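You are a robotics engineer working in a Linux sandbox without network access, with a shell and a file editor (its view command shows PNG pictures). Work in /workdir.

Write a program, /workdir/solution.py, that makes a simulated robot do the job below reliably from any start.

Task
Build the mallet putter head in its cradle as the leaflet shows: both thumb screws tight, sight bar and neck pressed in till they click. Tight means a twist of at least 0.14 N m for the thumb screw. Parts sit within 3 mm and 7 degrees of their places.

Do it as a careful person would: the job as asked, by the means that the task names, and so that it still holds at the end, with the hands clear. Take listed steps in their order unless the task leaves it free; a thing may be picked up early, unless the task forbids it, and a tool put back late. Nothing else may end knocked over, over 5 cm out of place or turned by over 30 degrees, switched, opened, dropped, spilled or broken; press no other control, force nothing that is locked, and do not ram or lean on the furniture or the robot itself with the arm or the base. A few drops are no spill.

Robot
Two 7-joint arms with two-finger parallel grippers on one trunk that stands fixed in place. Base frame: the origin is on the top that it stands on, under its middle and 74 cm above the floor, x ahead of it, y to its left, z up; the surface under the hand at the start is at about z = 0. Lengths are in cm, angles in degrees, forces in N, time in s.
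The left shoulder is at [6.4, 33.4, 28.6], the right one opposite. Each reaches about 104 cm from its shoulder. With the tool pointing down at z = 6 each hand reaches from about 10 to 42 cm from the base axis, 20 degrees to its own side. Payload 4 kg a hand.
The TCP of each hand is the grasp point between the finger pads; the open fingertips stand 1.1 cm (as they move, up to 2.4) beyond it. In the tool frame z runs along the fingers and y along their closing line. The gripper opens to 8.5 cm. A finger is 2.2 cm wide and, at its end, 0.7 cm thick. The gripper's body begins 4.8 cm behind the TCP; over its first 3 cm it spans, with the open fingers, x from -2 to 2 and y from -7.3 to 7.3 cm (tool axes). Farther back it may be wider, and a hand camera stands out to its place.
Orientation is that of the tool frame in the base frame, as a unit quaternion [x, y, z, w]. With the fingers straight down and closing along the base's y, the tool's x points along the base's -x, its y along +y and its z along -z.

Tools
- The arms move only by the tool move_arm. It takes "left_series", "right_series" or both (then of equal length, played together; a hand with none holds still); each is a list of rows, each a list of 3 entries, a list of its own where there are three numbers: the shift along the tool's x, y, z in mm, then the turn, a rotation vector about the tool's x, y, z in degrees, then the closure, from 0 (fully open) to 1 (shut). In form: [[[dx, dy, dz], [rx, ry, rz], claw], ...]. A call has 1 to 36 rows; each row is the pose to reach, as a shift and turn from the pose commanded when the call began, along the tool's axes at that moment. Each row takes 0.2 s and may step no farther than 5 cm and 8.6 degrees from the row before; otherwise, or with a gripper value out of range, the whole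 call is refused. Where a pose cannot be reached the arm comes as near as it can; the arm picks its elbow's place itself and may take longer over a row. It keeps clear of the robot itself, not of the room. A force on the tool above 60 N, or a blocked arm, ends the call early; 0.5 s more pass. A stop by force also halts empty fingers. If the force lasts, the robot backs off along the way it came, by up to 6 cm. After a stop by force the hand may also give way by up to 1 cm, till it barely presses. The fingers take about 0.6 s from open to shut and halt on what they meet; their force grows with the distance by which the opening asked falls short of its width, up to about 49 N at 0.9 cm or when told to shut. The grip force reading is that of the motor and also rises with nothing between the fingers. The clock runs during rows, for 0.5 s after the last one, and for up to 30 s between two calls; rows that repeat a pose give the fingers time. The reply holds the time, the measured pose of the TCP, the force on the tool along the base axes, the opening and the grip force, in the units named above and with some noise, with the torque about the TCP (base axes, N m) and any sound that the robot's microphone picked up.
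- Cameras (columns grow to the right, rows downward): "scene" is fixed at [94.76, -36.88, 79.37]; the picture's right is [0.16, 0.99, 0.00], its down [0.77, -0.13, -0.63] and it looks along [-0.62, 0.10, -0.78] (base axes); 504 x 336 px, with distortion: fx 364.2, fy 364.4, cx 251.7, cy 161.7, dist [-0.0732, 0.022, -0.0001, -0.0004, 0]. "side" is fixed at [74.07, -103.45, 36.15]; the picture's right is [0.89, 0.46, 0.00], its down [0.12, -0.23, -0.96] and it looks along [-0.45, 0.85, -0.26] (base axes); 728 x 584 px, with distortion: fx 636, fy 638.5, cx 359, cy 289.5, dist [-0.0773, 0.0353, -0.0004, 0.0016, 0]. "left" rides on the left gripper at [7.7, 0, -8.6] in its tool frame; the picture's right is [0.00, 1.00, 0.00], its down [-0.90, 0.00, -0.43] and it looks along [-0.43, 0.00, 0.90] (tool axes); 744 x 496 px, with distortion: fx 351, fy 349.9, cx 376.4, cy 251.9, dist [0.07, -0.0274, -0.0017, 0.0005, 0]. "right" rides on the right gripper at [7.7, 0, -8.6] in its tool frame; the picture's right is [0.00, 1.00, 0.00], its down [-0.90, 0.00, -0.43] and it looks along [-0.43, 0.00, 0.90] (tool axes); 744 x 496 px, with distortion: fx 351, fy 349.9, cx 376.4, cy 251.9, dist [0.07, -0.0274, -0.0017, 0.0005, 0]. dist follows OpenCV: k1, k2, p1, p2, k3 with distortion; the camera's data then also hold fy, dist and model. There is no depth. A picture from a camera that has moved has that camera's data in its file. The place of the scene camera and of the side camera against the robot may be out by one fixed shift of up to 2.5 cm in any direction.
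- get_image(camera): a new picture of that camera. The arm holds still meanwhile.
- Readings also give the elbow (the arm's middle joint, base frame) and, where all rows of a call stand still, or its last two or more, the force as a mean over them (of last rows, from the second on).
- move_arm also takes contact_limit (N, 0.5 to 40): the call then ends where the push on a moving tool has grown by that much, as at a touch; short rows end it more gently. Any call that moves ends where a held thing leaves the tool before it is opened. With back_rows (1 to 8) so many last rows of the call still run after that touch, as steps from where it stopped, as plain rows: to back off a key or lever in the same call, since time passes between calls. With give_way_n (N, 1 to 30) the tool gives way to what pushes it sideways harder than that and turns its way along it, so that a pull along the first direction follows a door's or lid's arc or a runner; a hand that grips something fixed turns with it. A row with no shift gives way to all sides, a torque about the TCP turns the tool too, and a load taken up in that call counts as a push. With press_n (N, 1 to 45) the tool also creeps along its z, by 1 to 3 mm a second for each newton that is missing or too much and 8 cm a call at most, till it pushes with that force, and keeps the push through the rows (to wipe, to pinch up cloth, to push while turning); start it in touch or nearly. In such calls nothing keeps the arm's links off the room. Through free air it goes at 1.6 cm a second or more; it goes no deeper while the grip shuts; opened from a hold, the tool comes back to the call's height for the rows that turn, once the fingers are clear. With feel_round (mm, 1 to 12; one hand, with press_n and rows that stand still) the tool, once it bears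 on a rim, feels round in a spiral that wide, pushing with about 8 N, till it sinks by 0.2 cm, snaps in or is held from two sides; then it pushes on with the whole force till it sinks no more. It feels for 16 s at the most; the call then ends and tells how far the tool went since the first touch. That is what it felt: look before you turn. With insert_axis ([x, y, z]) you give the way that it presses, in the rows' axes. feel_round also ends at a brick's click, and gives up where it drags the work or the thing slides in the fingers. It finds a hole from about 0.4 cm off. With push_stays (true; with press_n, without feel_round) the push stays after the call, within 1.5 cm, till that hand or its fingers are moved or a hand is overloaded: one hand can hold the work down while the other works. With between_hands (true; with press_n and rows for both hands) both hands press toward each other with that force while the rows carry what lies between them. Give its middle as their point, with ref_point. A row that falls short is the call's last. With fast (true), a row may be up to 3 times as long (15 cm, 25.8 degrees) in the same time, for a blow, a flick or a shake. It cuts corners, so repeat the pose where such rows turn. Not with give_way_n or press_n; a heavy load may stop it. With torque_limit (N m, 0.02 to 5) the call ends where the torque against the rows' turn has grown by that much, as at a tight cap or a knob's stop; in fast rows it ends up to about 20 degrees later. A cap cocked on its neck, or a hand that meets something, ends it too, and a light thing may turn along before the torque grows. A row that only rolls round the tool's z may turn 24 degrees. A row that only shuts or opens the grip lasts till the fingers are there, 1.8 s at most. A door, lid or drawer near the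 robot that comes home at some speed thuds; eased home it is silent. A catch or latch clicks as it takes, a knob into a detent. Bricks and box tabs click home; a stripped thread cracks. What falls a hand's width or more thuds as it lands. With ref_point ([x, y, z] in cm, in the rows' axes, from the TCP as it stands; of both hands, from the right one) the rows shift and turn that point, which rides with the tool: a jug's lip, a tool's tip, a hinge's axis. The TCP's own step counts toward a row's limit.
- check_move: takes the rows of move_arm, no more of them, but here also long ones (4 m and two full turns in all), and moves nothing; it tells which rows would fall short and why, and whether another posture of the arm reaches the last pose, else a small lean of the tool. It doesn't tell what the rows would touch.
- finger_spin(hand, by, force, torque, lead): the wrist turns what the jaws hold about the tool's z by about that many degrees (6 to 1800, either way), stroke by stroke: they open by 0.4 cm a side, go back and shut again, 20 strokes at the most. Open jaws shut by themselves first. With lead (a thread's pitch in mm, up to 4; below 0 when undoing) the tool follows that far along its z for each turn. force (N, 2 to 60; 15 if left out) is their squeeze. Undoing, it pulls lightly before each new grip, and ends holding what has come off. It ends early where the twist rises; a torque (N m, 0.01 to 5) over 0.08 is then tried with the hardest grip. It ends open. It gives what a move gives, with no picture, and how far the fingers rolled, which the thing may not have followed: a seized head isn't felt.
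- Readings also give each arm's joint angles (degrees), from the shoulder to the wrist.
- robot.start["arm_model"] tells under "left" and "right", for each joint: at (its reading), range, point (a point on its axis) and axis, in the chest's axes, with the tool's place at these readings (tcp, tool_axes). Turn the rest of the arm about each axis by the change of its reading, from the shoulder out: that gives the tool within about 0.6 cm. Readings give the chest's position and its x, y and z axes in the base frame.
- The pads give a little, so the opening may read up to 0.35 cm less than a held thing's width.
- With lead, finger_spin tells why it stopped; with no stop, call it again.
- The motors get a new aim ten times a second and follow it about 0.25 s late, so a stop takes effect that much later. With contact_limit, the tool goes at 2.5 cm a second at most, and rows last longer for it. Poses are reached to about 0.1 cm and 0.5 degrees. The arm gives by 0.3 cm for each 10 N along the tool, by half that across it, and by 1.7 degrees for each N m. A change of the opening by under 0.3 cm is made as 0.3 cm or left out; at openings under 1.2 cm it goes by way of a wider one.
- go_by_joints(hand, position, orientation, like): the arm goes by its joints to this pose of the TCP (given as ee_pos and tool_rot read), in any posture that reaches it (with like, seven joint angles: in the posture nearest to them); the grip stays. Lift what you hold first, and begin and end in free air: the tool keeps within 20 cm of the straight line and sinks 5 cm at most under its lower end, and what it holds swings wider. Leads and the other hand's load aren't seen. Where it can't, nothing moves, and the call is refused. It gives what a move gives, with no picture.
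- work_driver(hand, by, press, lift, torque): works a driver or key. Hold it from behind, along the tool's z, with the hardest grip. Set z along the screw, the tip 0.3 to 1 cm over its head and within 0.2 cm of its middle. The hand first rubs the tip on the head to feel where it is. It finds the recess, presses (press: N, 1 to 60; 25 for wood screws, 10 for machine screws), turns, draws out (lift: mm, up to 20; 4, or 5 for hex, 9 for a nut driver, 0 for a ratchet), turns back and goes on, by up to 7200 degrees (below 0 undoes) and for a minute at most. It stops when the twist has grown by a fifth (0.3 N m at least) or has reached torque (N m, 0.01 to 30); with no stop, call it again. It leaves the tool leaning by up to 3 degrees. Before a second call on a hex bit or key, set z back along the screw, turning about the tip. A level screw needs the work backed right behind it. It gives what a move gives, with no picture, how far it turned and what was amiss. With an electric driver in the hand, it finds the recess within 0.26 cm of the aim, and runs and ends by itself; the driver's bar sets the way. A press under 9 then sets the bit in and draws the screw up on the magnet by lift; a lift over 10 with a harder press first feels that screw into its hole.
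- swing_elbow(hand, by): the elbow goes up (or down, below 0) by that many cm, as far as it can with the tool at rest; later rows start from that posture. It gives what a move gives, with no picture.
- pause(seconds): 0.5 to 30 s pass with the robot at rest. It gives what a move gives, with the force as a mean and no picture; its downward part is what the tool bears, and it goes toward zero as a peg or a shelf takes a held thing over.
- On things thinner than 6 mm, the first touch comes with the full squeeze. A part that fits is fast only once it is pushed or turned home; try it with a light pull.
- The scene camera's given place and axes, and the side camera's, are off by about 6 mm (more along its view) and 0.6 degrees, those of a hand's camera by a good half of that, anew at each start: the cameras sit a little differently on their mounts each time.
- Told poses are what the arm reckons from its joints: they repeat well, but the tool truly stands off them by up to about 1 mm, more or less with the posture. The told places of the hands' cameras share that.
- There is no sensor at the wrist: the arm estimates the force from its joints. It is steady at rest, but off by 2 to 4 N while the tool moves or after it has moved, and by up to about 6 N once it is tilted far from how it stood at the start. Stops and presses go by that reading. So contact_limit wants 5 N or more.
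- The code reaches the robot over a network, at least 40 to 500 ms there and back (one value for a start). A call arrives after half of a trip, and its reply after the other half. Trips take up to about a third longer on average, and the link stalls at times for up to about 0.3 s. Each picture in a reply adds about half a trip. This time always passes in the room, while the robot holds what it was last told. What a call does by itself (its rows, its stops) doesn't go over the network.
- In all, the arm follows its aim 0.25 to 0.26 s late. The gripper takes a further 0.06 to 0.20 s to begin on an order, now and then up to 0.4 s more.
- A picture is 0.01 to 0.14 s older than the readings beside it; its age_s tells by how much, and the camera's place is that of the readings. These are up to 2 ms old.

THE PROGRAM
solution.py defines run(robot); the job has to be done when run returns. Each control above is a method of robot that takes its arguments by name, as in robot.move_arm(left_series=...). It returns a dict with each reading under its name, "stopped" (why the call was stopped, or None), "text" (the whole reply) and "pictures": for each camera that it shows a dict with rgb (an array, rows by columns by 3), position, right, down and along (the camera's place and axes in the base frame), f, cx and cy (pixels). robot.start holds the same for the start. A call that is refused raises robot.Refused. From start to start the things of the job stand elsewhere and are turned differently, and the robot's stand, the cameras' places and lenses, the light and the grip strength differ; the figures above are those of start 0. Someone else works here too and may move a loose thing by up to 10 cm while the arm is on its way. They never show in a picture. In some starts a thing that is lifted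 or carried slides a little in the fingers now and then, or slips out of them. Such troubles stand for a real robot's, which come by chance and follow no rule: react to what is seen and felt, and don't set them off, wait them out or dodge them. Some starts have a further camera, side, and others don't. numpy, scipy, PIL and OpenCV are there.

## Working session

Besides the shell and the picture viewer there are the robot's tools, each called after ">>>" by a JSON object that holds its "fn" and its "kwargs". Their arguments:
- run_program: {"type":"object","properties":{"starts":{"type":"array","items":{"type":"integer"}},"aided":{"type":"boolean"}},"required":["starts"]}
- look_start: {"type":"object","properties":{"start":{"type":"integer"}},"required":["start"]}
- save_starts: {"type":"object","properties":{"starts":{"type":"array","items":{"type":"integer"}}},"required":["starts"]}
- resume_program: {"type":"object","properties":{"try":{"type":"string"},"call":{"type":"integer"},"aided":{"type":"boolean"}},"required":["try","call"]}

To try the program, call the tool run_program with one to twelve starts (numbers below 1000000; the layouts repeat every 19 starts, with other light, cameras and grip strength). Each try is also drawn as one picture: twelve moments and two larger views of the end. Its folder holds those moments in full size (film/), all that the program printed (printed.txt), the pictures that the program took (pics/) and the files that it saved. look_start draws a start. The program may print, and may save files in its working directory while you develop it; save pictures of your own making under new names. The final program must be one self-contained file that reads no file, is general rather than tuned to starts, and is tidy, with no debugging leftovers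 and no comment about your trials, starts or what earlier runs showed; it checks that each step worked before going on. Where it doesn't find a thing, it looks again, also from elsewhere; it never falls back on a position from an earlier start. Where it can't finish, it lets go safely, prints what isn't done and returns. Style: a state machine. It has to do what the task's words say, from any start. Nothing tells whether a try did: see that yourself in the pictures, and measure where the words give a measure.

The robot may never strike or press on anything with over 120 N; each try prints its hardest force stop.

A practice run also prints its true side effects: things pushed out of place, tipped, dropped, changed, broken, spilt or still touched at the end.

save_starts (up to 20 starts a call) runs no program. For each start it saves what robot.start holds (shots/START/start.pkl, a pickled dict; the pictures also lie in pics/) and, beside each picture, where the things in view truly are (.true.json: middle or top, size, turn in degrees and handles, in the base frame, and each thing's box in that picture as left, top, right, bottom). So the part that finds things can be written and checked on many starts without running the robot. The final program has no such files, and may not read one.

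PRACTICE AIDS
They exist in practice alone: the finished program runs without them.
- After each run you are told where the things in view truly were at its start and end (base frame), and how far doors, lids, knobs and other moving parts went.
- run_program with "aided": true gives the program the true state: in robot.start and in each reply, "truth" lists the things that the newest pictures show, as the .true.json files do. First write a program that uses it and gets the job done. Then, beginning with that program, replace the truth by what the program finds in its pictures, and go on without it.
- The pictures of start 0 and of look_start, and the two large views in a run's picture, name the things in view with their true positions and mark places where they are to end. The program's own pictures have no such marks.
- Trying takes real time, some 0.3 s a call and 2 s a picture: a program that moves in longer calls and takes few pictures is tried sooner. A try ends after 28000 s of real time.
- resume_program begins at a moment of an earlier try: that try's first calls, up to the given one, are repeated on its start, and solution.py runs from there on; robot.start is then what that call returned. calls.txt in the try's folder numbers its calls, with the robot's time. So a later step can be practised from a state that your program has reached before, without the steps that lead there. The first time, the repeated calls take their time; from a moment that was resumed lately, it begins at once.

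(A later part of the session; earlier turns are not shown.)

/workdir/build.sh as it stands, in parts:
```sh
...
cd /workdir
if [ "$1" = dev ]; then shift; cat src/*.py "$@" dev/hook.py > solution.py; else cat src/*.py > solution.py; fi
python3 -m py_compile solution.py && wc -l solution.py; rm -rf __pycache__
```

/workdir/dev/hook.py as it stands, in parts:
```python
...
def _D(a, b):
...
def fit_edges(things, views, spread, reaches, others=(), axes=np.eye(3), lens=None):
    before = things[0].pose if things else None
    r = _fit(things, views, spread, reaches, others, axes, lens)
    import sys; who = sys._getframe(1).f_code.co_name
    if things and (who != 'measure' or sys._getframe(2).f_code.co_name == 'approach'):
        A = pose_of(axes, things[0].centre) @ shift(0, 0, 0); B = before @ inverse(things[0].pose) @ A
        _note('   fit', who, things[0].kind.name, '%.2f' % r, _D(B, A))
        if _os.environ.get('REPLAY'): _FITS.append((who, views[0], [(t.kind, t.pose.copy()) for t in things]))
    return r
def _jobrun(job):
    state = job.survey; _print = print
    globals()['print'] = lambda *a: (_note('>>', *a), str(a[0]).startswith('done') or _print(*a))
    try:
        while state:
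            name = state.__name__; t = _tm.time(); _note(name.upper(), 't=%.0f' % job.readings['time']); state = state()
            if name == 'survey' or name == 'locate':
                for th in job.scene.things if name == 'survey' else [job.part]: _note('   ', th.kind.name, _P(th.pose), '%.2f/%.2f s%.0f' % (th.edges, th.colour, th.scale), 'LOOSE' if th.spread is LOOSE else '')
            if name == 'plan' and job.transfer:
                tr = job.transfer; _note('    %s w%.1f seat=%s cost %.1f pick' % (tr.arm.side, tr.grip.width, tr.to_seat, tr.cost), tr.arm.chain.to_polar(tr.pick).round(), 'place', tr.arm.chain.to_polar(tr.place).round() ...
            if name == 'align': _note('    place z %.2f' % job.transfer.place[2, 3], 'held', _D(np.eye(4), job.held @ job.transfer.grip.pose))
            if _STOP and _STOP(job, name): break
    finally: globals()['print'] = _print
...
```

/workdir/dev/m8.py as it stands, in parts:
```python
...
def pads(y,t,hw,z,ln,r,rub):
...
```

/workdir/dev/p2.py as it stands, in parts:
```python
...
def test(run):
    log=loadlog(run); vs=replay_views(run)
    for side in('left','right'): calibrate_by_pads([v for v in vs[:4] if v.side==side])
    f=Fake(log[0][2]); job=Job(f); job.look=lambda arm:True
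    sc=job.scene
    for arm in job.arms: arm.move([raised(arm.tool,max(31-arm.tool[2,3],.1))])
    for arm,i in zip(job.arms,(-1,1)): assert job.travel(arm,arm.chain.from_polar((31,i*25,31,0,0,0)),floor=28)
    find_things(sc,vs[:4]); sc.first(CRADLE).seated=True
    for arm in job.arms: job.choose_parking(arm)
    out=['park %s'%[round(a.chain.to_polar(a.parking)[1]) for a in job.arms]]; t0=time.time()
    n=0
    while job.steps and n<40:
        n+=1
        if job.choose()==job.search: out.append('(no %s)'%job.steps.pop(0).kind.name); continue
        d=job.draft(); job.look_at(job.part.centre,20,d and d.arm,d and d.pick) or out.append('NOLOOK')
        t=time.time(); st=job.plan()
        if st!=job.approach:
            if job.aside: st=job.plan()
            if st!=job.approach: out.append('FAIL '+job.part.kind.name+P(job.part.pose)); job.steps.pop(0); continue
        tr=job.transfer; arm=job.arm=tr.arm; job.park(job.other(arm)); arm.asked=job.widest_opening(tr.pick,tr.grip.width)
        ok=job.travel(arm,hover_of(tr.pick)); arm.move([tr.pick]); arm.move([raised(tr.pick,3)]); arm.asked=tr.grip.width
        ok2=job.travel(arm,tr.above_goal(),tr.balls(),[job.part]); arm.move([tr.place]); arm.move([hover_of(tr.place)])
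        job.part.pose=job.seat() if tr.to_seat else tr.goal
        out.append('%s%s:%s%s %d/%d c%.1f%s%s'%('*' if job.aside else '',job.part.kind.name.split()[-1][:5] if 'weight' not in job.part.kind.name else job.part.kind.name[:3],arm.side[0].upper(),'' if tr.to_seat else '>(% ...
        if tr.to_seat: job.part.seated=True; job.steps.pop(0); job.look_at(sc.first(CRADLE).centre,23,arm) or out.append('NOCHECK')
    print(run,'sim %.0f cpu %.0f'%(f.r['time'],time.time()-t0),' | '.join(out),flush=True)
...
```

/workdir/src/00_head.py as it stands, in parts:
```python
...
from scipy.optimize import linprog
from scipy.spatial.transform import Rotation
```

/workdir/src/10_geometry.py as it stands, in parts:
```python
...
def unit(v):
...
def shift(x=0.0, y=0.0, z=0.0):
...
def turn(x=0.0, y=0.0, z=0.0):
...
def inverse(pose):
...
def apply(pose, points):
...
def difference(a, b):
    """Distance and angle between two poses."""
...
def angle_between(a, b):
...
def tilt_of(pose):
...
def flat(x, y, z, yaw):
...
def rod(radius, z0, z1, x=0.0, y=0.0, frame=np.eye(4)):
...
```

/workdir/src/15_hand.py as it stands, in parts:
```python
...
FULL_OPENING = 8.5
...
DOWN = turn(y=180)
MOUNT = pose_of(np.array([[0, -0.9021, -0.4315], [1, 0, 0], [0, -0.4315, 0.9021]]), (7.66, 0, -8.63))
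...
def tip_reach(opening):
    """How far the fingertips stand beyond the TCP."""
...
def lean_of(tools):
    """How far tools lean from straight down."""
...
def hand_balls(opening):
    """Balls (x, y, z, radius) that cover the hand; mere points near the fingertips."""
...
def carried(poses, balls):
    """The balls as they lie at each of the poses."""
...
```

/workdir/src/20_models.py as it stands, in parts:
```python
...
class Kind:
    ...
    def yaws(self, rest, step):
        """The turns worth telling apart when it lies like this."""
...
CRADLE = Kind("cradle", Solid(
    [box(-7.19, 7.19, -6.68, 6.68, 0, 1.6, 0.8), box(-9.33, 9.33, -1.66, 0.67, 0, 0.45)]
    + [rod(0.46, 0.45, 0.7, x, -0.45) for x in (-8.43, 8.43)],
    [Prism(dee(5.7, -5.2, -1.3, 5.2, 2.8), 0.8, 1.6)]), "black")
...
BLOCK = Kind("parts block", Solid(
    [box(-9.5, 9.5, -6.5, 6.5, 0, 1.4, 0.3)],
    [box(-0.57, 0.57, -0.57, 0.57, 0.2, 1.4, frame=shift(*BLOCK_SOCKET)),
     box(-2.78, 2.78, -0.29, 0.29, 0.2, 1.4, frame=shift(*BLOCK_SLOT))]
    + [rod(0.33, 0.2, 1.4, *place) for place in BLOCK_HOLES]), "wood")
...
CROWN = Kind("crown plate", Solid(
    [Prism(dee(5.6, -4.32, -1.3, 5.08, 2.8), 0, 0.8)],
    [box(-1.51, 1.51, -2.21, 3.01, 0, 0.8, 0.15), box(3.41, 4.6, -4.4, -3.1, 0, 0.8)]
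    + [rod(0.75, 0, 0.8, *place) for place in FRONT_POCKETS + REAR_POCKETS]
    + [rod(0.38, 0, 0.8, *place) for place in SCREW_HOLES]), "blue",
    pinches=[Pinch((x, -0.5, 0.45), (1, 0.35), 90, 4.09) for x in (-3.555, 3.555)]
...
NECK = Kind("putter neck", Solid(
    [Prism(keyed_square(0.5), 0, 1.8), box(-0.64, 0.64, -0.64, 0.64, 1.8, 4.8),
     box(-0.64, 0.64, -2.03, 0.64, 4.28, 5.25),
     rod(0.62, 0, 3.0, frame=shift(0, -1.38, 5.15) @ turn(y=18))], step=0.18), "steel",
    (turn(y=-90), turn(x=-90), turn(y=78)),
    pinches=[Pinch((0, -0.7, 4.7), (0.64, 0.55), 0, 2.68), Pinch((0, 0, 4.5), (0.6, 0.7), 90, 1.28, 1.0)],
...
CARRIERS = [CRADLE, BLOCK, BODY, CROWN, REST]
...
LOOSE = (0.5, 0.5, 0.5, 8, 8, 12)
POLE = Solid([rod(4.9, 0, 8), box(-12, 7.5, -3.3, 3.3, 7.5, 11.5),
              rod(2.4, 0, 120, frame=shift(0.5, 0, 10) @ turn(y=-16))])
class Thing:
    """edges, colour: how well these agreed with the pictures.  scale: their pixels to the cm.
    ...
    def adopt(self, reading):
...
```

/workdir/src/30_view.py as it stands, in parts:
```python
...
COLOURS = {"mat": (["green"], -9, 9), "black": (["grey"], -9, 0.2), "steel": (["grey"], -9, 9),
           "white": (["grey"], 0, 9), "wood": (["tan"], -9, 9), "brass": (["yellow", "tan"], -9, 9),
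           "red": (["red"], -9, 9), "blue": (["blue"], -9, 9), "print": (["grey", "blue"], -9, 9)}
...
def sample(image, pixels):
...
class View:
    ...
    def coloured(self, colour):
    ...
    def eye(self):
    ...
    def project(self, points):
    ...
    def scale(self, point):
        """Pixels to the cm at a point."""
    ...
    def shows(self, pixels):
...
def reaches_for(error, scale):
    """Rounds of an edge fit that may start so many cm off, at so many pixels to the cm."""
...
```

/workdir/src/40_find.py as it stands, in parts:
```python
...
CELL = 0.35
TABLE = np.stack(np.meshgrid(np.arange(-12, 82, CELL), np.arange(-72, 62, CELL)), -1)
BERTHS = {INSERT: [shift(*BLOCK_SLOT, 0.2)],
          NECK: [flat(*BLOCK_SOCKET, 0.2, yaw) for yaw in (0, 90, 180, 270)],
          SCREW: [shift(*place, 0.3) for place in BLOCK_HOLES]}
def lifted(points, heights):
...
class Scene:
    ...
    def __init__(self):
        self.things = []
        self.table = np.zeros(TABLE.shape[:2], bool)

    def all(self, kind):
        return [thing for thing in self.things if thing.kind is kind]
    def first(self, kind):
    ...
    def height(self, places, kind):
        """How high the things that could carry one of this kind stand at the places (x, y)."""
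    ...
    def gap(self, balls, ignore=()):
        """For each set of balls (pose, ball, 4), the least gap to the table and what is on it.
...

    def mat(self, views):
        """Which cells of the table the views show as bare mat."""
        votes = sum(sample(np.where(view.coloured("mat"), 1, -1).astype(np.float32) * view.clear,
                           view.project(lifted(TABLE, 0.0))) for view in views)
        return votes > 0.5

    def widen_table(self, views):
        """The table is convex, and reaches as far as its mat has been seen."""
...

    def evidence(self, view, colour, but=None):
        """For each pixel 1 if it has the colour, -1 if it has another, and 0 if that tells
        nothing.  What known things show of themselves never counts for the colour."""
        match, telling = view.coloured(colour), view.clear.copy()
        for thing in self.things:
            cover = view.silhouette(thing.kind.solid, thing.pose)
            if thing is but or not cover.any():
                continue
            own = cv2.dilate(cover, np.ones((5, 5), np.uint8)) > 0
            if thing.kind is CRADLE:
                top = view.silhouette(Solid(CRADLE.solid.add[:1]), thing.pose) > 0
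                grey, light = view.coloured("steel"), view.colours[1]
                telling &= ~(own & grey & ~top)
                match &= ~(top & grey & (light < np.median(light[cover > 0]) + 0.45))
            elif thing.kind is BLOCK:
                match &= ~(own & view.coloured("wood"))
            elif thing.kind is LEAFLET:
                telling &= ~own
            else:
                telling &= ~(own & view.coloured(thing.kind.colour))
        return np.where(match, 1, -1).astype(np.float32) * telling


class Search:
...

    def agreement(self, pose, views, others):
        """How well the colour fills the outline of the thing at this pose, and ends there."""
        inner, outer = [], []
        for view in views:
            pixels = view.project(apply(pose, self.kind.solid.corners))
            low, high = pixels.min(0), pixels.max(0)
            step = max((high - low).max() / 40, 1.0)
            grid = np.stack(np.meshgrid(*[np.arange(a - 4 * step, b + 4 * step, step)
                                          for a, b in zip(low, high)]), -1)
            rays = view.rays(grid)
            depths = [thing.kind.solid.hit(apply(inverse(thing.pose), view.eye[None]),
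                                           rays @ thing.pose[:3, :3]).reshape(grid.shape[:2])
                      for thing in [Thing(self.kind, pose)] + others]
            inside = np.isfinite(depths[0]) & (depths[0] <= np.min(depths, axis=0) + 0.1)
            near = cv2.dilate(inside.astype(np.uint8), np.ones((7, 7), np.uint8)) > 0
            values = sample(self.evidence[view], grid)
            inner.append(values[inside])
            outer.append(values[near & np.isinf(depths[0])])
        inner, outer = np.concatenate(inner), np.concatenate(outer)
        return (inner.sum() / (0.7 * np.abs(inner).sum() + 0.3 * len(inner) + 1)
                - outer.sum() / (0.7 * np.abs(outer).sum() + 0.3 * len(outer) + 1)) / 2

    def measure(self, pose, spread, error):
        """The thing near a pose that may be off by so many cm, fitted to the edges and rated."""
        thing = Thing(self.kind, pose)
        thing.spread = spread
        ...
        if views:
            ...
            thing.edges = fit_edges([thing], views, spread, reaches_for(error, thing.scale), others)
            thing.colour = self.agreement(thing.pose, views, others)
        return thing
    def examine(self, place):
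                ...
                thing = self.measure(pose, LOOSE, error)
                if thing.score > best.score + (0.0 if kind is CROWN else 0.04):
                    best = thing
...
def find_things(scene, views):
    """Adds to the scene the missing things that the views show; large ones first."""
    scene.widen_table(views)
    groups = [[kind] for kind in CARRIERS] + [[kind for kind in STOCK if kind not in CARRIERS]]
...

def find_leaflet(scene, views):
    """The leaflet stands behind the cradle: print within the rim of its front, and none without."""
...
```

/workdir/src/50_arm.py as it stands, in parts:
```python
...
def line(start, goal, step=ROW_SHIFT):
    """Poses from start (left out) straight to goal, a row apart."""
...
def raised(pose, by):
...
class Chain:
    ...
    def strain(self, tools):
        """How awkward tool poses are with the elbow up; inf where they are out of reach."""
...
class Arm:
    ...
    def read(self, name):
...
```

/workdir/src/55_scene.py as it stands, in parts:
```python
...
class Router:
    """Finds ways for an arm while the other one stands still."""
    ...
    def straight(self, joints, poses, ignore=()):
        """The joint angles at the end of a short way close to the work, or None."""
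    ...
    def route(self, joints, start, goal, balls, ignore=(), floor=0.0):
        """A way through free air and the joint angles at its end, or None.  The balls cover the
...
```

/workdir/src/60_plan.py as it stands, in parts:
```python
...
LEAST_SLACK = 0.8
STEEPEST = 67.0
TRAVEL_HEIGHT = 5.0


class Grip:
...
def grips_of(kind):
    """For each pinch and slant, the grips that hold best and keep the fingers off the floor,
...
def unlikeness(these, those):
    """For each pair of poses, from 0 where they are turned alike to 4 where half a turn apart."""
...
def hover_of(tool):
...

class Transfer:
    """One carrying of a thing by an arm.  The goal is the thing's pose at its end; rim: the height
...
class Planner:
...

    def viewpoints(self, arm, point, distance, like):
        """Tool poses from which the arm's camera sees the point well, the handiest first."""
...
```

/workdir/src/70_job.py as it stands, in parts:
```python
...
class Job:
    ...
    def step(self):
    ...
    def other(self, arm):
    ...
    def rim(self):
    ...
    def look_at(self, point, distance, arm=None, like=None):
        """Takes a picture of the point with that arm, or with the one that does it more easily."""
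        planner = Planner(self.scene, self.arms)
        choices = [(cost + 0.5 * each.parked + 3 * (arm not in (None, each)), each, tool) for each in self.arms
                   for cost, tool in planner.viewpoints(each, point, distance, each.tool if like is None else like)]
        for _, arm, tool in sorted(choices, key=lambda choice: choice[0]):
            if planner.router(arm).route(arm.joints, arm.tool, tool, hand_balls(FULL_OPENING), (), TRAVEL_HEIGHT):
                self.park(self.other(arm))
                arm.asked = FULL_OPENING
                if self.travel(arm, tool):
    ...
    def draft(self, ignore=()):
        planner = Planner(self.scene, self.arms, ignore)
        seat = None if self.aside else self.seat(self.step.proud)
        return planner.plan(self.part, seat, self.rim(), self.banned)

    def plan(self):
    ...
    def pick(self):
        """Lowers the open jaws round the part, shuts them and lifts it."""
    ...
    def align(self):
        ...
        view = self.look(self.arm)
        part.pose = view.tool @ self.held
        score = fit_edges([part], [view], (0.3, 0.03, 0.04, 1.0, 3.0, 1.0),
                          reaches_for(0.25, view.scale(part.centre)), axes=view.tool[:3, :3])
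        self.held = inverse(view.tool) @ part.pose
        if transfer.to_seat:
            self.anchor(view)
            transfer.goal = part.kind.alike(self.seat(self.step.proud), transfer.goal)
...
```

```bash
cd /workdir && cp -r src tmp/src_v1 && python3 - <<'EOF'
import re
s=open('src/60_plan.py').read()
head=s[:s.index('class Transfer:')]
view=s[s.index('    def viewpoints('):]
new='''class Stand:
    """A pose at which a part is taken or left.  rim: the height of the surface that it sinks into
    there, or is set on.  tools (spin, grip): the poses of a hand that holds it there.
    costs (arm, spin, grip): how much each of these is to be avoided."""

    def __init__(self, pose, rim, tools, costs):
        self.pose, self.rim, self.tools, self.costs = pose, rim, tools, costs

    def rule_out(self, arm, tool, angle=10):
        turned = 3 - np.einsum("sgij,ij->sg", self.tools[..., :3, :3], tool[:3, :3])
        near = np.linalg.norm(self.tools[..., :3, 3] - tool[:3, 3], axis=-1) < 1.5
        self.costs[arm][near & (turned < np.radians(angle) ** 2)] = np.inf


class Transfer:
    """One carrying of a thing by an arm, from one pose of the tool to another.  The goal is the
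    thing's pose at its end."""

    def __init__(self, arm, thing, grip, pick, place, rim):
        self.arm, self.thing, self.grip = arm, thing, grip
        self.pick, self.place, self.rim = pick, place, rim
        self.goal = place @ inverse(grip.pose)
        self.to_seat = False

    def balls(self):
        """What the hand and its load take up."""
        load = carried(inverse(self.grip.pose), self.thing.kind.balls)[0]
        return np.vstack([hand_balls(self.grip.width), load])

    def depth(self):
        """How far the thing sinks in at its goal."""
        return self.rim - apply(self.goal, self.thing.kind.solid.corners)[:, 2].min()

    def above_goal(self):
        return raised(self.place, self.depth() + (3.0 if self.thing.kind in CARRIERS else 2.0))


class Planner:
    """Plans the moving of one thing, with the arm that is not at work taken as parked."""

    def __init__(self, scene, arms, thing, ignore=()):
        self.scene, self.arms, self.thing, self.absent = scene, arms, thing, list(ignore)
        self.ignore, self.grips = self.absent + [thing], grips_of(thing.kind)
        self.routers = [Router(scene, arm, other.parked_balls) for arm, other in zip(arms, arms[::-1])]
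        self.reached, self.carries = {}, {}

    def stand(self, pose, rim=0.0, care=1.0):
        """care: how much a leaning hand is to be avoided there."""
        kind = self.thing.kind
        if kind.round and 20 < tilt_of(pose) < 160:
            pose = pose @ turn(z=np.degrees(np.arctan2(pose[2, 1], pose[2, 0])))
        tools = (pose @ kind.spins)[:, None] @ np.array([grip.pose for grip in self.grips])
        leans, slopes = lean_of(tools), np.abs(tools[..., 2, 1])
        costs = np.where((leans < STEEPEST) & (slopes < (0.2 if kind.round else 0.6)),
                         care * ((leans / 45) ** 2 + leans / 60), np.inf)
        strains = np.array([arm.chain.strain(tools.reshape(-1, 4, 4)).reshape(costs.shape)
                            for arm in self.arms])
        costs[np.isinf(strains.min(0))] = np.inf
        for width in {grip.width for grip in self.grips}:
            for slack, lift in ((0.0, 0.0), (LEAST_SLACK, 0.0), (1.5, 0.5)):
                chosen = np.isfinite(costs) & [grip.width == width for grip in self.grips]
                if chosen.any():
                    balls = carried(shift(z=lift) @ tools[chosen], hand_balls(width + slack))
                    gaps = self.scene.gap(balls, self.ignore)
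                    costs[chosen] += 2 * np.clip(0.6 - gaps, 0, 1) if lift else np.where(gaps > 0.03, 0, np.inf)
        return Stand(pose, rim, tools, costs + strains)

    def free_spots(self):
        """Places on the bare mat with room for the thing and the hand, and their costs."""
        scene, thing = self.scene, self.thing
        room = scene.room(thing) - np.hypot(*thing.kind.size[:2]) / 2
        reach, home, way = ([np.linalg.norm(TABLE - point[:2], axis=-1) for point in points] for points in (
            [arm.chain.base for arm in self.arms], [scene.first(CRADLE).centre], [thing.centre]))
        costs = (0.4 * np.clip(5 - room, 0, None) + 0.01 * (home[0] + way[0])
                 + 0.02 * np.abs(np.array(reach) - 40).min(0))
        costs[(room < 1.5) | (np.min(reach, axis=0) < 20) | (scene.depth(lifted(TABLE, 0.0)) > 14)] = np.inf
        spots = []
        while len(spots) < 10 and np.isfinite(costs.min()):
            best = np.unravel_index(np.argmin(costs), costs.shape)
            spots.append((costs[best], TABLE[best]))
            costs[np.linalg.norm(TABLE - TABLE[best], axis=-1) < 9] = np.inf
        return spots

    def stops(self):
        """Stands at which the thing can be left for a new grip."""
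        kind, stands = self.thing.kind, []
        present = max(range(len(kind.rests)), key=lambda k: kind.rests[k][2, :3] @ self.thing.pose[2, :3])
        for cost, spot in self.free_spots():
            for rest in (kind.rests[k] for k in sorted({*range(kind.stands), present})):
                for yaw in kind.yaws(rest, 45):
                    stands.append(self.stand(flat(*spot, 0, yaw) @ rest))
                    stands[-1].costs += cost / 2 + STOP_COST / 2
        block = self.scene.first(BLOCK)
        for berth in BERTHS[NECK] if block and kind is NECK else ():
            stands.append(self.stand(block.pose @ berth, block.pose[2, 3] + 1.4))
            stands[-1].costs += STOP_COST / 2
        return [stand for stand in stands if np.isfinite(stand.costs).any()]

    def reach(self, a, tool, width):
        """The joint angles with which the empty hand gets to a hold and lifts from it, or None."""
        key = a, width, tool.round(3).tobytes()
        if key not in self.reached:
            arm, router, ajar = self.arms[a], self.routers[a], hand_balls(width + LEAST_SLACK)
            entry = line(hover_of(tool), tool, 1.0)
            way = (self.scene.gap(carried(entry, ajar), self.ignore).min() > 0.03
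                   and router.route(arm.joints, arm.tool, hover_of(tool), ajar, self.ignore, TRAVEL_HEIGHT))
            self.reached[key] = router.straight(way[1], entry[1::2] + [raised(tool, 3)], self.ignore) if way else None
        return self.reached[key]

    def can_carry(self, a, transfer):
        key = a, transfer.pick.round(3).tobytes(), transfer.place.round(3).tobytes()
        if key not in self.carries:
            router, joints = self.routers[a], self.reach(a, transfer.pick, transfer.grip.width)
            way = router.route(joints, raised(transfer.pick, 3), transfer.above_goal(), transfer.balls(),
                               self.ignore, TRAVEL_HEIGHT)
            ending = [transfer.place] + line(transfer.place, hover_of(transfer.place), 2.0)
            self.carries[key] = bool(way) and router.straight(way[1], ending, self.ignore) is not None
        return self.carries[key]

    def link(self, source, target, a, g):
        """The transfer between two stands by that arm and grip.  If it does not work out, the
        costs of the stands are raised, and it gives None."""
        picks, places = source.tools[:, g], target.tools[:, g]
        costs = source.costs[a, :, g, None] + target.costs[a, :, g] + 0.1 * unlikeness(picks, places)
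        i, j = np.unravel_index(np.argmin(costs), costs.shape)
        for stand, tool in ((source, picks[i]), (target, places[j])):
            if self.reach(a, tool, self.grips[g].width) is None:
                stand.rule_out(a, tool)
                return None
        transfer = Transfer(self.arms[a], self.thing, self.grips[g], picks[i], places[j], target.rim)
        if self.can_carry(a, transfer):
            return transfer
        source.costs[a, i, g] += 0.3
        target.costs[a, j, g] += 2.0
        return None

    def search(self, stands, endings, limit):
        """The transfers of the cheapest chain from the first stand on that stands the test.
        endings: what it costs to end at each stand."""
        efforts = np.add.outer([0.4 * arm.parked for arm in self.arms], [grip.cost + 0.01 for grip in self.grips])
        for _ in range(200):
            holds = np.array([stand.costs.min(1) for stand in stands], np.float32)
            links = (holds + efforts.astype(np.float32))[:, None] + holds
            costs, before = dijkstra(links.min((2, 3)), indices=0, return_predecessors=True)
            chain = [np.argmin(costs + endings)]
            if not (costs + endings)[chain[0]] < limit:
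                break
            self.cost = (costs + endings)[chain[0]]
            while chain[0]:
                chain.insert(0, before[chain[0]])
            transfers = [self.link(stands[s], stands[t], *np.unravel_index(np.argmin(links[s, t]), efforts.shape))
                         for s, t in zip(chain, chain[1:])]
            if all(transfers):
                return transfers
        return []

    def plan(self, seat, rim, banned=()):
        """The transfers that bring the thing to its seat, or with no seat out of the way.
        banned: arms and poses with which a pick has failed."""
        stands = [self.stand(self.thing.pose)]
        for arm, tool in banned:
            stands[0].rule_out(self.arms.index(arm), tool, 20)
        if np.isinf(stands[0].costs).all():
            return []
        if seat is None:
            stands += [stand for stand in self.stops() if difference(stand.pose, self.thing.pose)[0] > 5]
            usual = self.thing.kind.rests[0][2, :3]
            endings = [np.inf] + [angle_between(stand.pose[2, :3], usual) / 30 for stand in stands[1:]]
            return self.search(stands, endings, np.inf)
        stands.append(self.stand(seat, rim, 2.0))
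        transfers = self.search(stands, [np.inf, 0], STOP_COST + 1)
        if not transfers:
            stands += self.stops()
            transfers = self.search(stands, [np.inf, 0] + [np.inf] * (len(stands) - 2), 40)
        if transfers:
            transfers[-1].to_seat = True
        return transfers


def viewpoints(scene, arm, point, distance, like):
    """Costs and tool poses from which the arm's camera sees the point well, the handiest first."""
    aim = DOWN @ shift(*-apply(MOUNT, distance * unit((0, -0.06, 1))))
    leans = [(0, 0)] + list(itertools.product((18, 33), range(0, 360, 45)))
    tools = np.array([shift(*point) @ turn(z=way) @ turn(y=lean) @ turn(z=yaw - way) @ aim
                      for lean, way in leans for yaw in range(0, 360, 20)])
    costs = arm.chain.strain(tools) + lean_of(tools) / 12 + 0.15 * unlikeness(like[None], tools)[0]
    costs[scene.gap(carried(tools, hand_balls(FULL_OPENING))) < 1.5] = np.inf
    return [(costs[k], tools[k]) for k in np.argsort(costs)[:25] if np.isfinite(costs[k])]
'''
head=head.replace('TRAVEL_HEIGHT = 5.0\n','TRAVEL_HEIGHT = 5.0\nSTOP_COST = 3.0\n')
open('src/60_plan.py','w').write(head+new)

s=open('src/00_head.py').read()
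s=s.replace('from scipy.spatial','from scipy.sparse.csgraph import dijkstra\nfrom scipy.spatial')
open('src/00_head.py','w').write(s)

s=open('src/30_view.py').read()
s=s.replace('"white": (["grey"], 0, 9)','"white": (["grey"], -0.45, 9)')
open('src/30_view.py','w').write(s)

s=open('src/40_find.py').read()
s=s.replace('''        self.table = np.zeros(TABLE.shape[:2], bool)
''','''        self.table = np.zeros(TABLE.shape[:2], bool)
        self.mat = np.zeros(TABLE.shape[:2], np.float32)
''')
a=s.index('    def mat(self, views):'); b=s.index('    def evidence(')
s=s[:a]+'''    def note_mat(self, views):
        """Keeps track of the cells where the bare mat shows.  The table is convex, and reaches as
        far as its mat has been seen."""
        votes = sum(sample(np.where(view.coloured("mat"), 1, -1).astype(np.float32) * view.clear,
                           view.project(lifted(TABLE, 0.0))) for view in views)
        self.mat = np.where(np.abs(votes) > 0.5, 0.6 * self.mat + votes, self.mat)
        cells = cv2.erode((votes > 0.5).astype(np.uint8), np.ones((7, 7), np.uint8)) | self.table
        if cells.any():
            self.table = cv2.fillConvexPoly(cells, cv2.convexHull(cv2.findNonZero(cells)), 1) > 0

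    def room(self, but):
        """For each cell of the table, how far it is to anything but that thing and the bare mat."""
        def fill(prisms, pose, value):
            for prism in prisms:
                outline = (apply(pose, prism.corners)[:, :2] - TABLE[0, 0]) / CELL
                cv2.fillConvexPoly(bare, cv2.convexHull(np.rint(outline).astype(np.int32)), value)

        bare = cv2.medianBlur((self.table & (self.mat >= 0)).astype(np.uint8), 5)
        fill([rod(but.kind.solid.radius + 1, 0, 1)], shift(*but.centre), 1)
        fill(POLE.add[:2], np.eye(4), 0)
        for thing in self.things:
            if thing is not but:
                fill(thing.kind.solid.add, thing.pose, 0)
        return CELL * cv2.distanceTransform(bare, cv2.DIST_L2, 5)

'''+s[b:]
s=s.replace('scene.widen_table(views)','scene.note_mat(views)')
s=s.replace('''    def agreement(self, pose''','''    def grounded(self, pose, eye):
        """The pose, moved along the line of sight till it touches what is under it."""
        centre, points = apply(pose, self.kind.solid.centre), apply(pose, self.kind.balls[:, :3])
        ground = self.scene.height(0.1 * centre[:2] + 0.9 * points[:, :2], self.kind)
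        return shift(*(centre - eye) * (points[:, 2] - ground).min() / (eye - centre)[2]) @ pose

    def agreement(self, pose''')
s=s.replace('''            thing.colour = self.agreement(''','''            if spread is LOOSE:
                thing.pose = self.grounded(thing.pose, views[0].eye)
                thing.edges = fit_edges([thing], views, (0.5, 0.5, 0.04, 3, 3, 5), (3, 2, 2), others)
            thing.colour = self.agreement(''')
s=s.replace('(0.0 if kind is CROWN else 0.04)','(0.02 if kind is CROWN else 0.04)')
open('src/40_find.py','w').write(s)

s=open('src/70_job.py').read()
s=s.replace('''        planner = Planner(self.scene, self.arms)
        choices = [(cost + 0.5 * each.parked + 3 * (arm not in (None, each)), each, tool) for each in self.arms
                   for cost, tool in planner.viewpoints(each, point, distance, each.tool if like is None else like)]
        for _, arm, tool in sorted(choices, key=lambda choice: choice[0]):
            if planner.router(arm).route(arm.joints, arm.tool, tool, hand_balls(FULL_OPENING), (), TRAVEL_HEIGHT):
''','''        choices = [(cost + 0.5 * each.parked + 3 * (arm not in (None, each)), each, tool) for each in self.arms
                   for cost, tool in viewpoints(self.scene, each, point, distance, each.tool if like is None else like)]
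        for _, arm, tool in sorted(choices, key=lambda choice: choice[0]):
            router = Router(self.scene, arm, self.other(arm).parked_balls)
            if router.route(arm.joints, arm.tool, tool, hand_balls(FULL_OPENING), (), TRAVEL_HEIGHT):
''')
s=s.replace('''        planner = Planner(self.scene, self.arms, ignore)
        seat = None if self.aside else self.seat(self.step.proud)
        return planner.plan(self.part, seat, self.rim(), self.banned)
''','''        self.planner = Planner(self.scene, self.arms, self.part, ignore)
        seat = None if self.aside else self.seat(self.step.proud)
        self.chain = self.planner.plan(seat, self.rim(), self.banned)
        return next(iter(self.chain), None)
''')
a=s.index('        part.pose = view.tool @ self.held\n        score'); b=s.index('        if transfer.to_seat:\n            self.anchor')
s=s[:a]+'''        part.adopt(measure_in_hand(part.kind, self.held, view))
        self.held = inverse(view.tool) @ part.pose
'''+s[b:]
open('src/70_job.py','w').write(s)

s=open('src/40_find.py').read()
s=s.replace('''def find_leaflet(''','''def measure_in_hand(kind, held, view):
    """The part in the fingers: at its known pose in the tool frame, or slid between the pads."""
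    def fit(motion, spread):
        thing = Thing(kind, view.tool @ tips @ motion @ inverse(tips) @ held)
        thing.scale = view.scale(thing.centre)
        thing.edges = fit_edges([thing], [view], spread, reaches_for(0.2, thing.scale), axes=view.tool[:3, :3])
        return thing

    tips = shift(z=tip_reach(view.opening) - 0.4)
    firm = fit(np.eye(4), (0.15, 0.03, 0.04, 1.0, 2.0, 1.0))
    slid = max((fit(shift(x, 0, z) @ turn(y=angle), (0.3, 0.03, 0.2, 2.0, 5.0, 1.0))
                for x, z, angle in itertools.product((-0.3, 0, 0.3), (0, 0.3), (-10, 0, 10))),
               key=lambda thing: thing.edges)
    return slid if slid.edges > firm.edges + 0.08 else firm


def find_leaflet(''')
open('src/40_find.py','w').write(s)

s=open('dev/hook.py').read()
s=s.replace("tr.to_seat, tr.cost)","tr.to_seat, job.planner.cost)")
s=s.replace("if things and (who != 'measure'","if things and who != 'fit' and (who != 'measure'")
s=s.replace("'held', _D(np.eye(4), job.held @ job.transfer.grip.pose))","'held %.2f' % job.part.edges, _D(np.eye(4), shift(z=-2) @ job.held @ job.transfer.grip.pose @ shift(z=2)))")
open('dev/hook.py','w').write(s)
s=open('dev/p2.py').read()
s=s.replace("tr.cost,","job.planner.cost,").replace("while job.steps and n<40","while job.steps and n<22")
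open('dev/p2.py','w').write(s)
EOF
export OMP_NUM_THREADS=1 OPENBLAS_NUM_THREADS=1; ./build.sh dev; (timeout 560 python3 dev/p2.py 19 20 21 22 23 > tmp/o1.txt 2>&1 &  timeout 560 python3 dev/p2.py 24 26 27 30 31 > tmp/o2.txt 2>&1; wait); cut -c1-900 tmp/o1.txt tmp/o2.txt
```

```text
2078 solution.py
008_start19 sim 260 cpu 44 park [-25, -35] | *bra:L>(32,-6,t0) 0/0 c1.7 | body:L 0/0 c0.5 | inser:R 0/0 c1.0 | bra:L 0/0 c0.6 | bra:L 0/0 c0.3 | red:R>(42,-47,t90) 4/14 c11.7 | red:R>(43,-48,t0) 44/45 c7.4 | red:R 0/0 c0.0 | red:R 0/0 c0.4 | plate:L 6/0 c0.3 | screw:L 42/15 c2.5 | screw:R 45/44 c7.5 | bar:R 0/0 c0.6 | neck:L>(54,-35,t0) 45/44 c8.8 | neck:R 0/0 c0.1
008_start20 sim 274 cpu 29 park [35, -35] | *bra:L>(38,-15,t90) 0/0 c4.8 | *red:L>(-2,-11,t0) 0/0 c1.8 | body:L 0/0 c0.5 | inser:L 0/0 c0.4 | bra:L 0/0 c0.0 | bra:L>(41,-15,t90) 0/0 c10.8 | bra:L>(39,-15,t0) 45/45 c7.4 | bra:L 0/0 c0.0 | red:L 0/0 c0.0 | red:L 0/0 c0.0 | plate:L 0/0 c0.2 | screw:L 0/0 c0.1 | screw:R 0/0 c0.1 | bar:R 0/0 c1.3 | neck:L>(-5,-15,t90) 0/0 c12.6 | neck:L>(29,-30,t0) 45/44 c8.9 | neck:L 0/0 c1.7
neck pressed in: no grip found for the putter neck
008_start21 sim 199 cpu 12 park [35, -35] | *bar:L>(32,-2,t0) 0/0 c1.8 | body:L 0/0 c0.5 | inser:R 15/14 c2.2 | bra:L 14/14 c2.6 | bra:L 0/0 c0.0 | red:L 0/0 c0.0 | red:R 0/0 c0.3 | plate:L 6/0 c0.6 | screw:L 0/0 c0.1 | screw:R 0/0 c0.7 | bar:L 0/0 c0.6 | FAIL putter neck[40.265 -25.407 0.627 | yaw -153.08 tilt 90.00]
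008_start22 sim 267 cpu 21 park [35, -35] | *bra:L>(35,5,t0) 0/0 c1.7 | body:L 0/0 c0.5 | inser:R 0/0 c0.4 | bra:R 0/0 c0.0 | bra:R 0/0 c0.2 | red:L 14/14 c2.1 NOTRAVEL | red:L 0/0 c0.0 | plate:L 0/0 c0.2 | screw:L 0/0 c0.1 | screw:R 42/14 c3.0 | bar:L 15/14 c2.2 | neck:R>(36,-42,t0) 30/60 c9.0 | neck:R 0/0 c0.4
008_start23 sim 182 cpu 12 park [-25, -35] | body:L 0/0 c0.5 | inser:R 0/0 c1.0 | bra:R 0/0 c0.3 | bra:R 0/0 c0.0 | red:R 0/0 c0.0 | red:R 0/0 c0.0 | plate:R 4/0 c0.3 | screw:R 0/0 c0.1 | screw:L 0/0 c0.1 | bar:R 0/0 c1.2 | neck:R 44/44 c6.7
neck pressed in: no grip found for the putter neck
008_start24 sim 157 cpu 28 park [-25, -35] | body:L 0/0 c0.5 | inser:L 0/0 c1.8 | bra:R 0/0 c0.6 | bra:R 0/0 c0.4 | red:R 0/0 c0.0 | red:R 0/0 c0.0 | plate:R 4/0 c0.5 | screw:R 0/0 c0.1 | screw:R 0/0 c0.1 | bar:R 15/14 c2.2 | NOLOOK | FAIL putter neck[9.393 39.996 0.639 | yaw -132.97 tilt 90.00]
neck pressed in: no grip found for the putter neck
008_start26 sim 238 cpu 20 park [35, -35] | *bra:L>(41,-18,t0) 0/0 c1.7 | *bra:L>(39,-11,t0) 0/0 c2.3 | *red:L>(32,-14,t0) 0/0 c1.9 | body:L 0/0 c0.5 | inser:R 30/29 c4.8 | bra:L 0/0 c0.0 | bra:L 0/0 c1.3 | red:R 0/0 c0.5 | red:R 0/0 c0.7 | plate:L 8/0 c0.4 | screw:R 27/30 c3.2 | screw:L 42/15 c3.2 | (no sight bar) | FAIL putter neck[38.080 -42.078 0.632 | yaw -118.26 tilt 90.00]
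brass weight into the right front pocket: no grip found for the brass weight
red weight into the right rear pocket: no grip found for the red weight
left thumb screw in and tight: no grip found for the thumb screw
right thumb screw in and tight: no grip found for the thumb screw
008_start27 sim 208 cpu 31 park [35, -35] | body:R 0/0 c0.5 | inser:R 0/0 c1.3 | bra:R 0/0 c0.0 | FAIL brass weight[21.438 -17.644 0.903 | yaw -23.42 tilt 90.00] | red:L>(16,-9,t90) 0/0 c10.9 | red:L>(14,-6,t0) 45/45 c7.3 | red:L 0/0 c0.0 | FAIL red weight[22.382 -14.834 0.905 | yaw -26.34 tilt 90.00] | plate:R 11/0 c0.4 | FAIL thumb screw[32.307 1.824 2.049 | yaw -179.61 tilt 180.00] | FAIL thumb screw[32.307 1.824 2.049 | yaw -179.61 tilt 180.00] | bar:L 0/0 c0.6 | neck:L>(32,-40,t0) 30/59 c8.7 | neck:R 0/0 c0.9
008_start30 sim 201 cpu 14 park [-25, -35] | body:L 0/0 c0.5 | inser:R 0/0 c1.0 | bra:R 0/0 c0.3 | bra:R 0/0 c0.0 | red:L 0/0 c0.0 | red:L 0/0 c0.4 | plate:L 0/0 c0.2 | screw:L 0/0 c0.6 | screw:R 15/15 c1.1 | bar:R 15/15 c2.7 | neck:R>(40,-59,t90) 0/0 c9.6 | neck:R 45/45 c6.0
008_start31 sim 284 cpu 34 park [35, -35] | *bra:L>(38,-7,t90) 0/0 c5.1 | *bar:L>(35,1,t0) 0/0 c1.9 | body:L 0/0 c0.5 | inser:R 15/14 c2.3 | bra:L 14/14 c1.6 4s | bra:L>(40,-6,t90) 0/0 c10.5 | bra:L>(39,-7,t0) 45/45 c7.3 | bra:L 0/0 c0.0 | red:L 0/0 c0.0 | red:L 0/0 c1.5 | plate:L 5/0 c0.3 | screw:R 0/0 c0.1 | screw:L 0/0 c0.3 | bar:L 0/0 c0.6 | neck:L>(41,-3,t90) 0/0 c11.9 | neck:R 30/60 c7.6
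```

>>> {"fn": "run_program", "kwargs": {"starts": [23,22,30], "aided": true}}

```text
start 23: the program ran to its end; ended at 335 s after 157 calls; force stops 1, the hardest at 60 N; side effects: none; picture: runs/010_start23/film.png
truly, at the start (base frame, cm): mallet body middle [13.7, -17.8, 1.3], turned -96.0 degrees; face insert middle [54.1, -32.4, 1.3], turned -54.0 degrees; brass weight middle [25.0, -5.7, 1.1], turned 156.0 degrees; brass weight middle [65.8, -35.8, 1.1], turned 149.0 degrees; red weight middle [51.4, -53.4, 1.1], turned -162.0 degrees; red weight middle [40.1, -40.1, 1.1], turned -14.0 degrees; crown plate middle [14.6, 14.5, 1.1], turned 99.0 degrees; thumb screw middle [31.6, -9.1, 1.0], turned 106.0 degrees; thumb screw middle [28.8, -25.9, 1.0], turned -66.0 degrees; sight bar middle [33.8, -37.7, 0.5], turned -31.0 degrees; putter neck middle [21.2, -29.4, 1.1], turned 25.0 degrees; leaflet middle [51.8, -2.8, 13.3], turned -49.0 degrees; parts block middle [53.9, -38.8, 0.7], turned -54.0 degrees
truly, at the end (base frame, cm): mallet body middle [35.8, -20.8, 2.1], turned -45.0 degrees; face insert middle [32.4, -24.1, 2.3], turned -45.0 degrees; brass weight middle [31.6, -19.1, 2.3], turned 146.0 degrees; brass weight middle [31.9, -19.3, 4.5], turned 147.0 degrees; red weight middle [51.4, -53.4, 1.1], turned -162.0 degrees; red weight middle [40.1, -40.1, 1.1], turned -14.0 degrees; crown plate middle [14.6, 14.5, 1.1], turned 99.0 degrees; thumb screw middle [31.6, -9.1, 1.0], turned 106.0 degrees; thumb screw middle [28.8, -25.9, 1.0], turned -66.0 degrees; sight bar middle [33.8, -37.7, 0.5], turned -31.0 degrees; putter neck middle [21.2, -29.4, 1.1], turned 25.0 degrees; leaflet middle [51.8, -2.8, 13.3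], turned -49.0 degrees; parts block middle [53.9, -38.8, 0.7], turned -54.0 degrees; ferrules carton middle [33.2, 40.3, 2.8], turned -48.0 degrees; crown rest middle [13.0, 5.2, 0.5], turned -45.0 degrees; lead tape carton middle [21.9, 50.2, 2.8], turned -41.0 degrees
brass weight into the left front pocket: the brass weight slipped out of the fingers
brass weight into the right front pocket: the brass weight does not lie as it did
brass weight into the right front pocket: the brass weight does not lie as it did
brass weight into the right front pocket: the brass weight does not lie as it did
brass weight into the right front pocket: the brass weight does not lie as it did
brass weight into the right front pocket: the brass weight does not lie as it did
brass weight into the right front pocket: the brass weight does not lie as it did
brass weight into the right front pocket: the brass weight does not lie as it did
brass weight into the right front pocket: the brass weight does not lie as it did
brass weight into the right front pocket: the brass weight does not lie as it did
brass weight into the right front pocket: the brass weight does not lie as it did
brass weight into the right front pocket: the brass weight does not lie as it did
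brass weight into the right front pocket: the brass weight does not lie as it did
brass weight into the right front pocket: the brass weight does not lie as it did
brass weight into the right front pocket: the brass weight does not lie as it did
Not done: brass weight into the right front pocket; red weight into the left rear pocket; red weight into the right rear pocket; crown plate on to the body; left thumb screw in and tight; right thumb screw in and tight; sight bar pressed in; neck pressed in.
calls 157 real 586 s, of which robot 478 s

start 22: the program ran to its end; ended at 882 s after 476 calls; force stops 0; side effects: none; picture: runs/010_start22/film.png
truly, at the start (base frame, cm): mallet body middle [21.9, 2.7, 1.3], turned 111.0 degrees; face insert middle [38.1, -32.8, 1.3], turned -101.0 degrees; brass weight middle [25.0, -12.3, 2.7], turned -99.0 degrees; brass weight middle [38.7, -18.0, 1.1], turned -29.0 degrees; red weight middle [16.0, -38.0, 1.1], turned -138.0 degrees; red weight middle [19.4, -8.5, 1.1], turned -117.0 degrees; crown plate middle [39.2, 38.4, 0.4], turned 0.0 degrees; thumb screw middle [39.6, -6.8, 1.0], turned -51.0 degrees; thumb screw middle [32.7, -18.7, 0.8], turned -5.0 degrees; sight bar middle [27.0, -18.7, 1.4], turned -115.0 degrees; putter neck middle [9.3, -15.2, 1.1], turned -46.0 degrees; leaflet middle [56.4, -20.7, 13.3], turned -90.0 degrees; parts block middle [33.2, -36.9, 0.7], turned -101.0 degrees; masking tape middle [70.0, -53.0, 1.3], turned -90.0 degrees; mug middle [58.0, -73.0, 4.8], turned -50.0 degrees; crown rest middle [32.9, 24.5, 0.5], turned -90.0 degrees
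truly, at the end (base frame, cm): mallet body middle [30.6, -10.1, 2.1], turned -91.0 degrees; face insert middle [25.9, -9.9, 2.3], turned -91.0 degrees; brass weight middle [28.7, -14.1, 2.3], turned -102.0 degrees; brass weight middle [28.9, -5.9, 2.3], turned -27.0 degrees; red weight middle [33.3, -13.2, 2.3], turned -148.0 degrees; red weight middle [33.4, -7.0, 2.3], turned -102.0 degrees; crown plate middle [30.9, -10.0, 3.0], turned -91.0 degrees; thumb screw middle [31.2, -6.8, 3.3], turned 61.0 degrees; thumb screw middle [31.0, -13.4, 3.4], turned 70.0 degrees; sight bar middle [30.7, -10.5, 3.9], turned -90.0 degrees; putter neck middle [37.2, -41.9, 4.2], turned 78.0 degrees; leaflet middle [56.4, -20.7, 13.3], turned -90.0 degrees; crown rest middle [32.9, 24.5, 0.5], turned -90.0 degrees; parts block middle [33.1, -36.9, 0.7], turned -102.0 degrees
mallet body into the cradle: the brass weight does not lie as it did
brass weight into the left front pocket: the jaws shut at 3.19 cm, not on the brass weight
brass weight into the left front pocket: the brass weight is not where it was seen
red weight into the right rear pocket: the fingers met something on their way down
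red weight into the right rear pocket: the fingers met something on their way down
red weight into the right rear pocket: the hand did not get to the part
red weight into the right rear pocket: the hand did not get to the part
neck pressed in: the putter neck is not where it was seen
neck pressed in: the putter neck is not where it was seen
neck pressed in: the putter neck is not where it was seen
neck pressed in: the putter neck is not where it was seen
neck pressed in: the putter neck is not where it was seen
neck pressed in: the putter neck is not where it was seen
neck pressed in: the putter neck is not where it was seen
neck pressed in: the putter neck is not where it was seen
neck pressed in: the putter neck is not where it was seen
neck pressed in: the putter neck is not where it was seen
neck pressed in: the putter neck is not where it was seen
neck pressed in: the putter neck is not where it was seen
Not done: neck pressed in.
calls 476 real 1649 s, of which robot 1522 s

start 30: the program ran to its end; ended at 758 s after 361 calls; force stops 0; side effects: none; picture: runs/010_start30/film.png
truly, at the start (base frame, cm): mallet body middle [27.9, -6.9, 1.3], turned 105.0 degrees; face insert middle [51.2, -31.9, 1.3], turned -37.0 degrees; brass weight middle [41.5, -27.4, 1.9], turned 118.0 degrees; brass weight middle [41.4, -45.2, 1.1], turned -26.0 degrees; red weight middle [44.8, -18.7, 1.1], turned -157.0 degrees; red weight middle [24.5, -24.8, 1.1], turned 109.0 degrees; crown plate middle [6.5, -15.5, 0.4], turned 146.0 degrees; thumb screw middle [25.8, -31.6, 1.0], turned 174.0 degrees; thumb screw middle [62.3, -19.7, 1.0], turned 102.0 degrees; sight bar middle [28.1, -39.0, 0.5], turned -138.0 degrees; putter neck middle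 [40.0, -51.7, 1.1], turned -173.0 degrees; leaflet middle [49.1, 3.8, 13.3], turned -46.0 degrees; parts block middle [52.8, -38.1, 0.7], turned -37.0 degrees
truly, at the end (base frame, cm): mallet body middle [35.7, -20.9, 2.1], turned -45.0 degrees; face insert middle [32.3, -24.2, 2.3], turned -45.0 degrees; brass weight middle [37.3, -25.1, 2.3], turned -58.0 degrees; brass weight middle [31.5, -19.2, 2.3], turned -36.0 degrees; red weight middle [35.5, -16.8, 2.3], turned -154.0 degrees; red weight middle [39.9, -21.1, 2.3], turned 99.0 degrees; crown plate middle [36.0, -20.7, 3.0], turned -45.0 degrees; thumb screw middle [38.4, -22.9, 3.3], turned 7.0 degrees; thumb screw middle [33.7, -18.2, 3.3], turned -126.0 degrees; sight bar middle [36.0, -20.6, 3.1], turned 135.0 degrees; putter neck middle [35.7, -27.1, 5.8], turned -45.0 degrees; leaflet middle [49.1, 3.8, 13.3], turned -46.0 degrees; ferrules carton middle [33.2, 40.3, 2.8], turned -48.0 degrees; crown rest middle [13.0, 5.2, 0.5], turned -45.0 degrees; parts block middle [52.8, -38.0, 0.7], turned -38.0 degrees; lead tape carton middle [21.9, 50.2, 2.8], turned -41.0 degrees
brass weight into the left front pocket: the brass weight does not lie as it did
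brass weight into the right front pocket: the brass weight does not lie as it did
brass weight into the right front pocket: the brass weight does not lie as it did
brass weight into the right front pocket: the brass weight does not lie as it did
brass weight into the right front pocket: the brass weight does not lie as it did
neck pressed in: the hand did not get to the part
The putter head is built.
calls 361 real 1480 s, of which robot 1389 s
```

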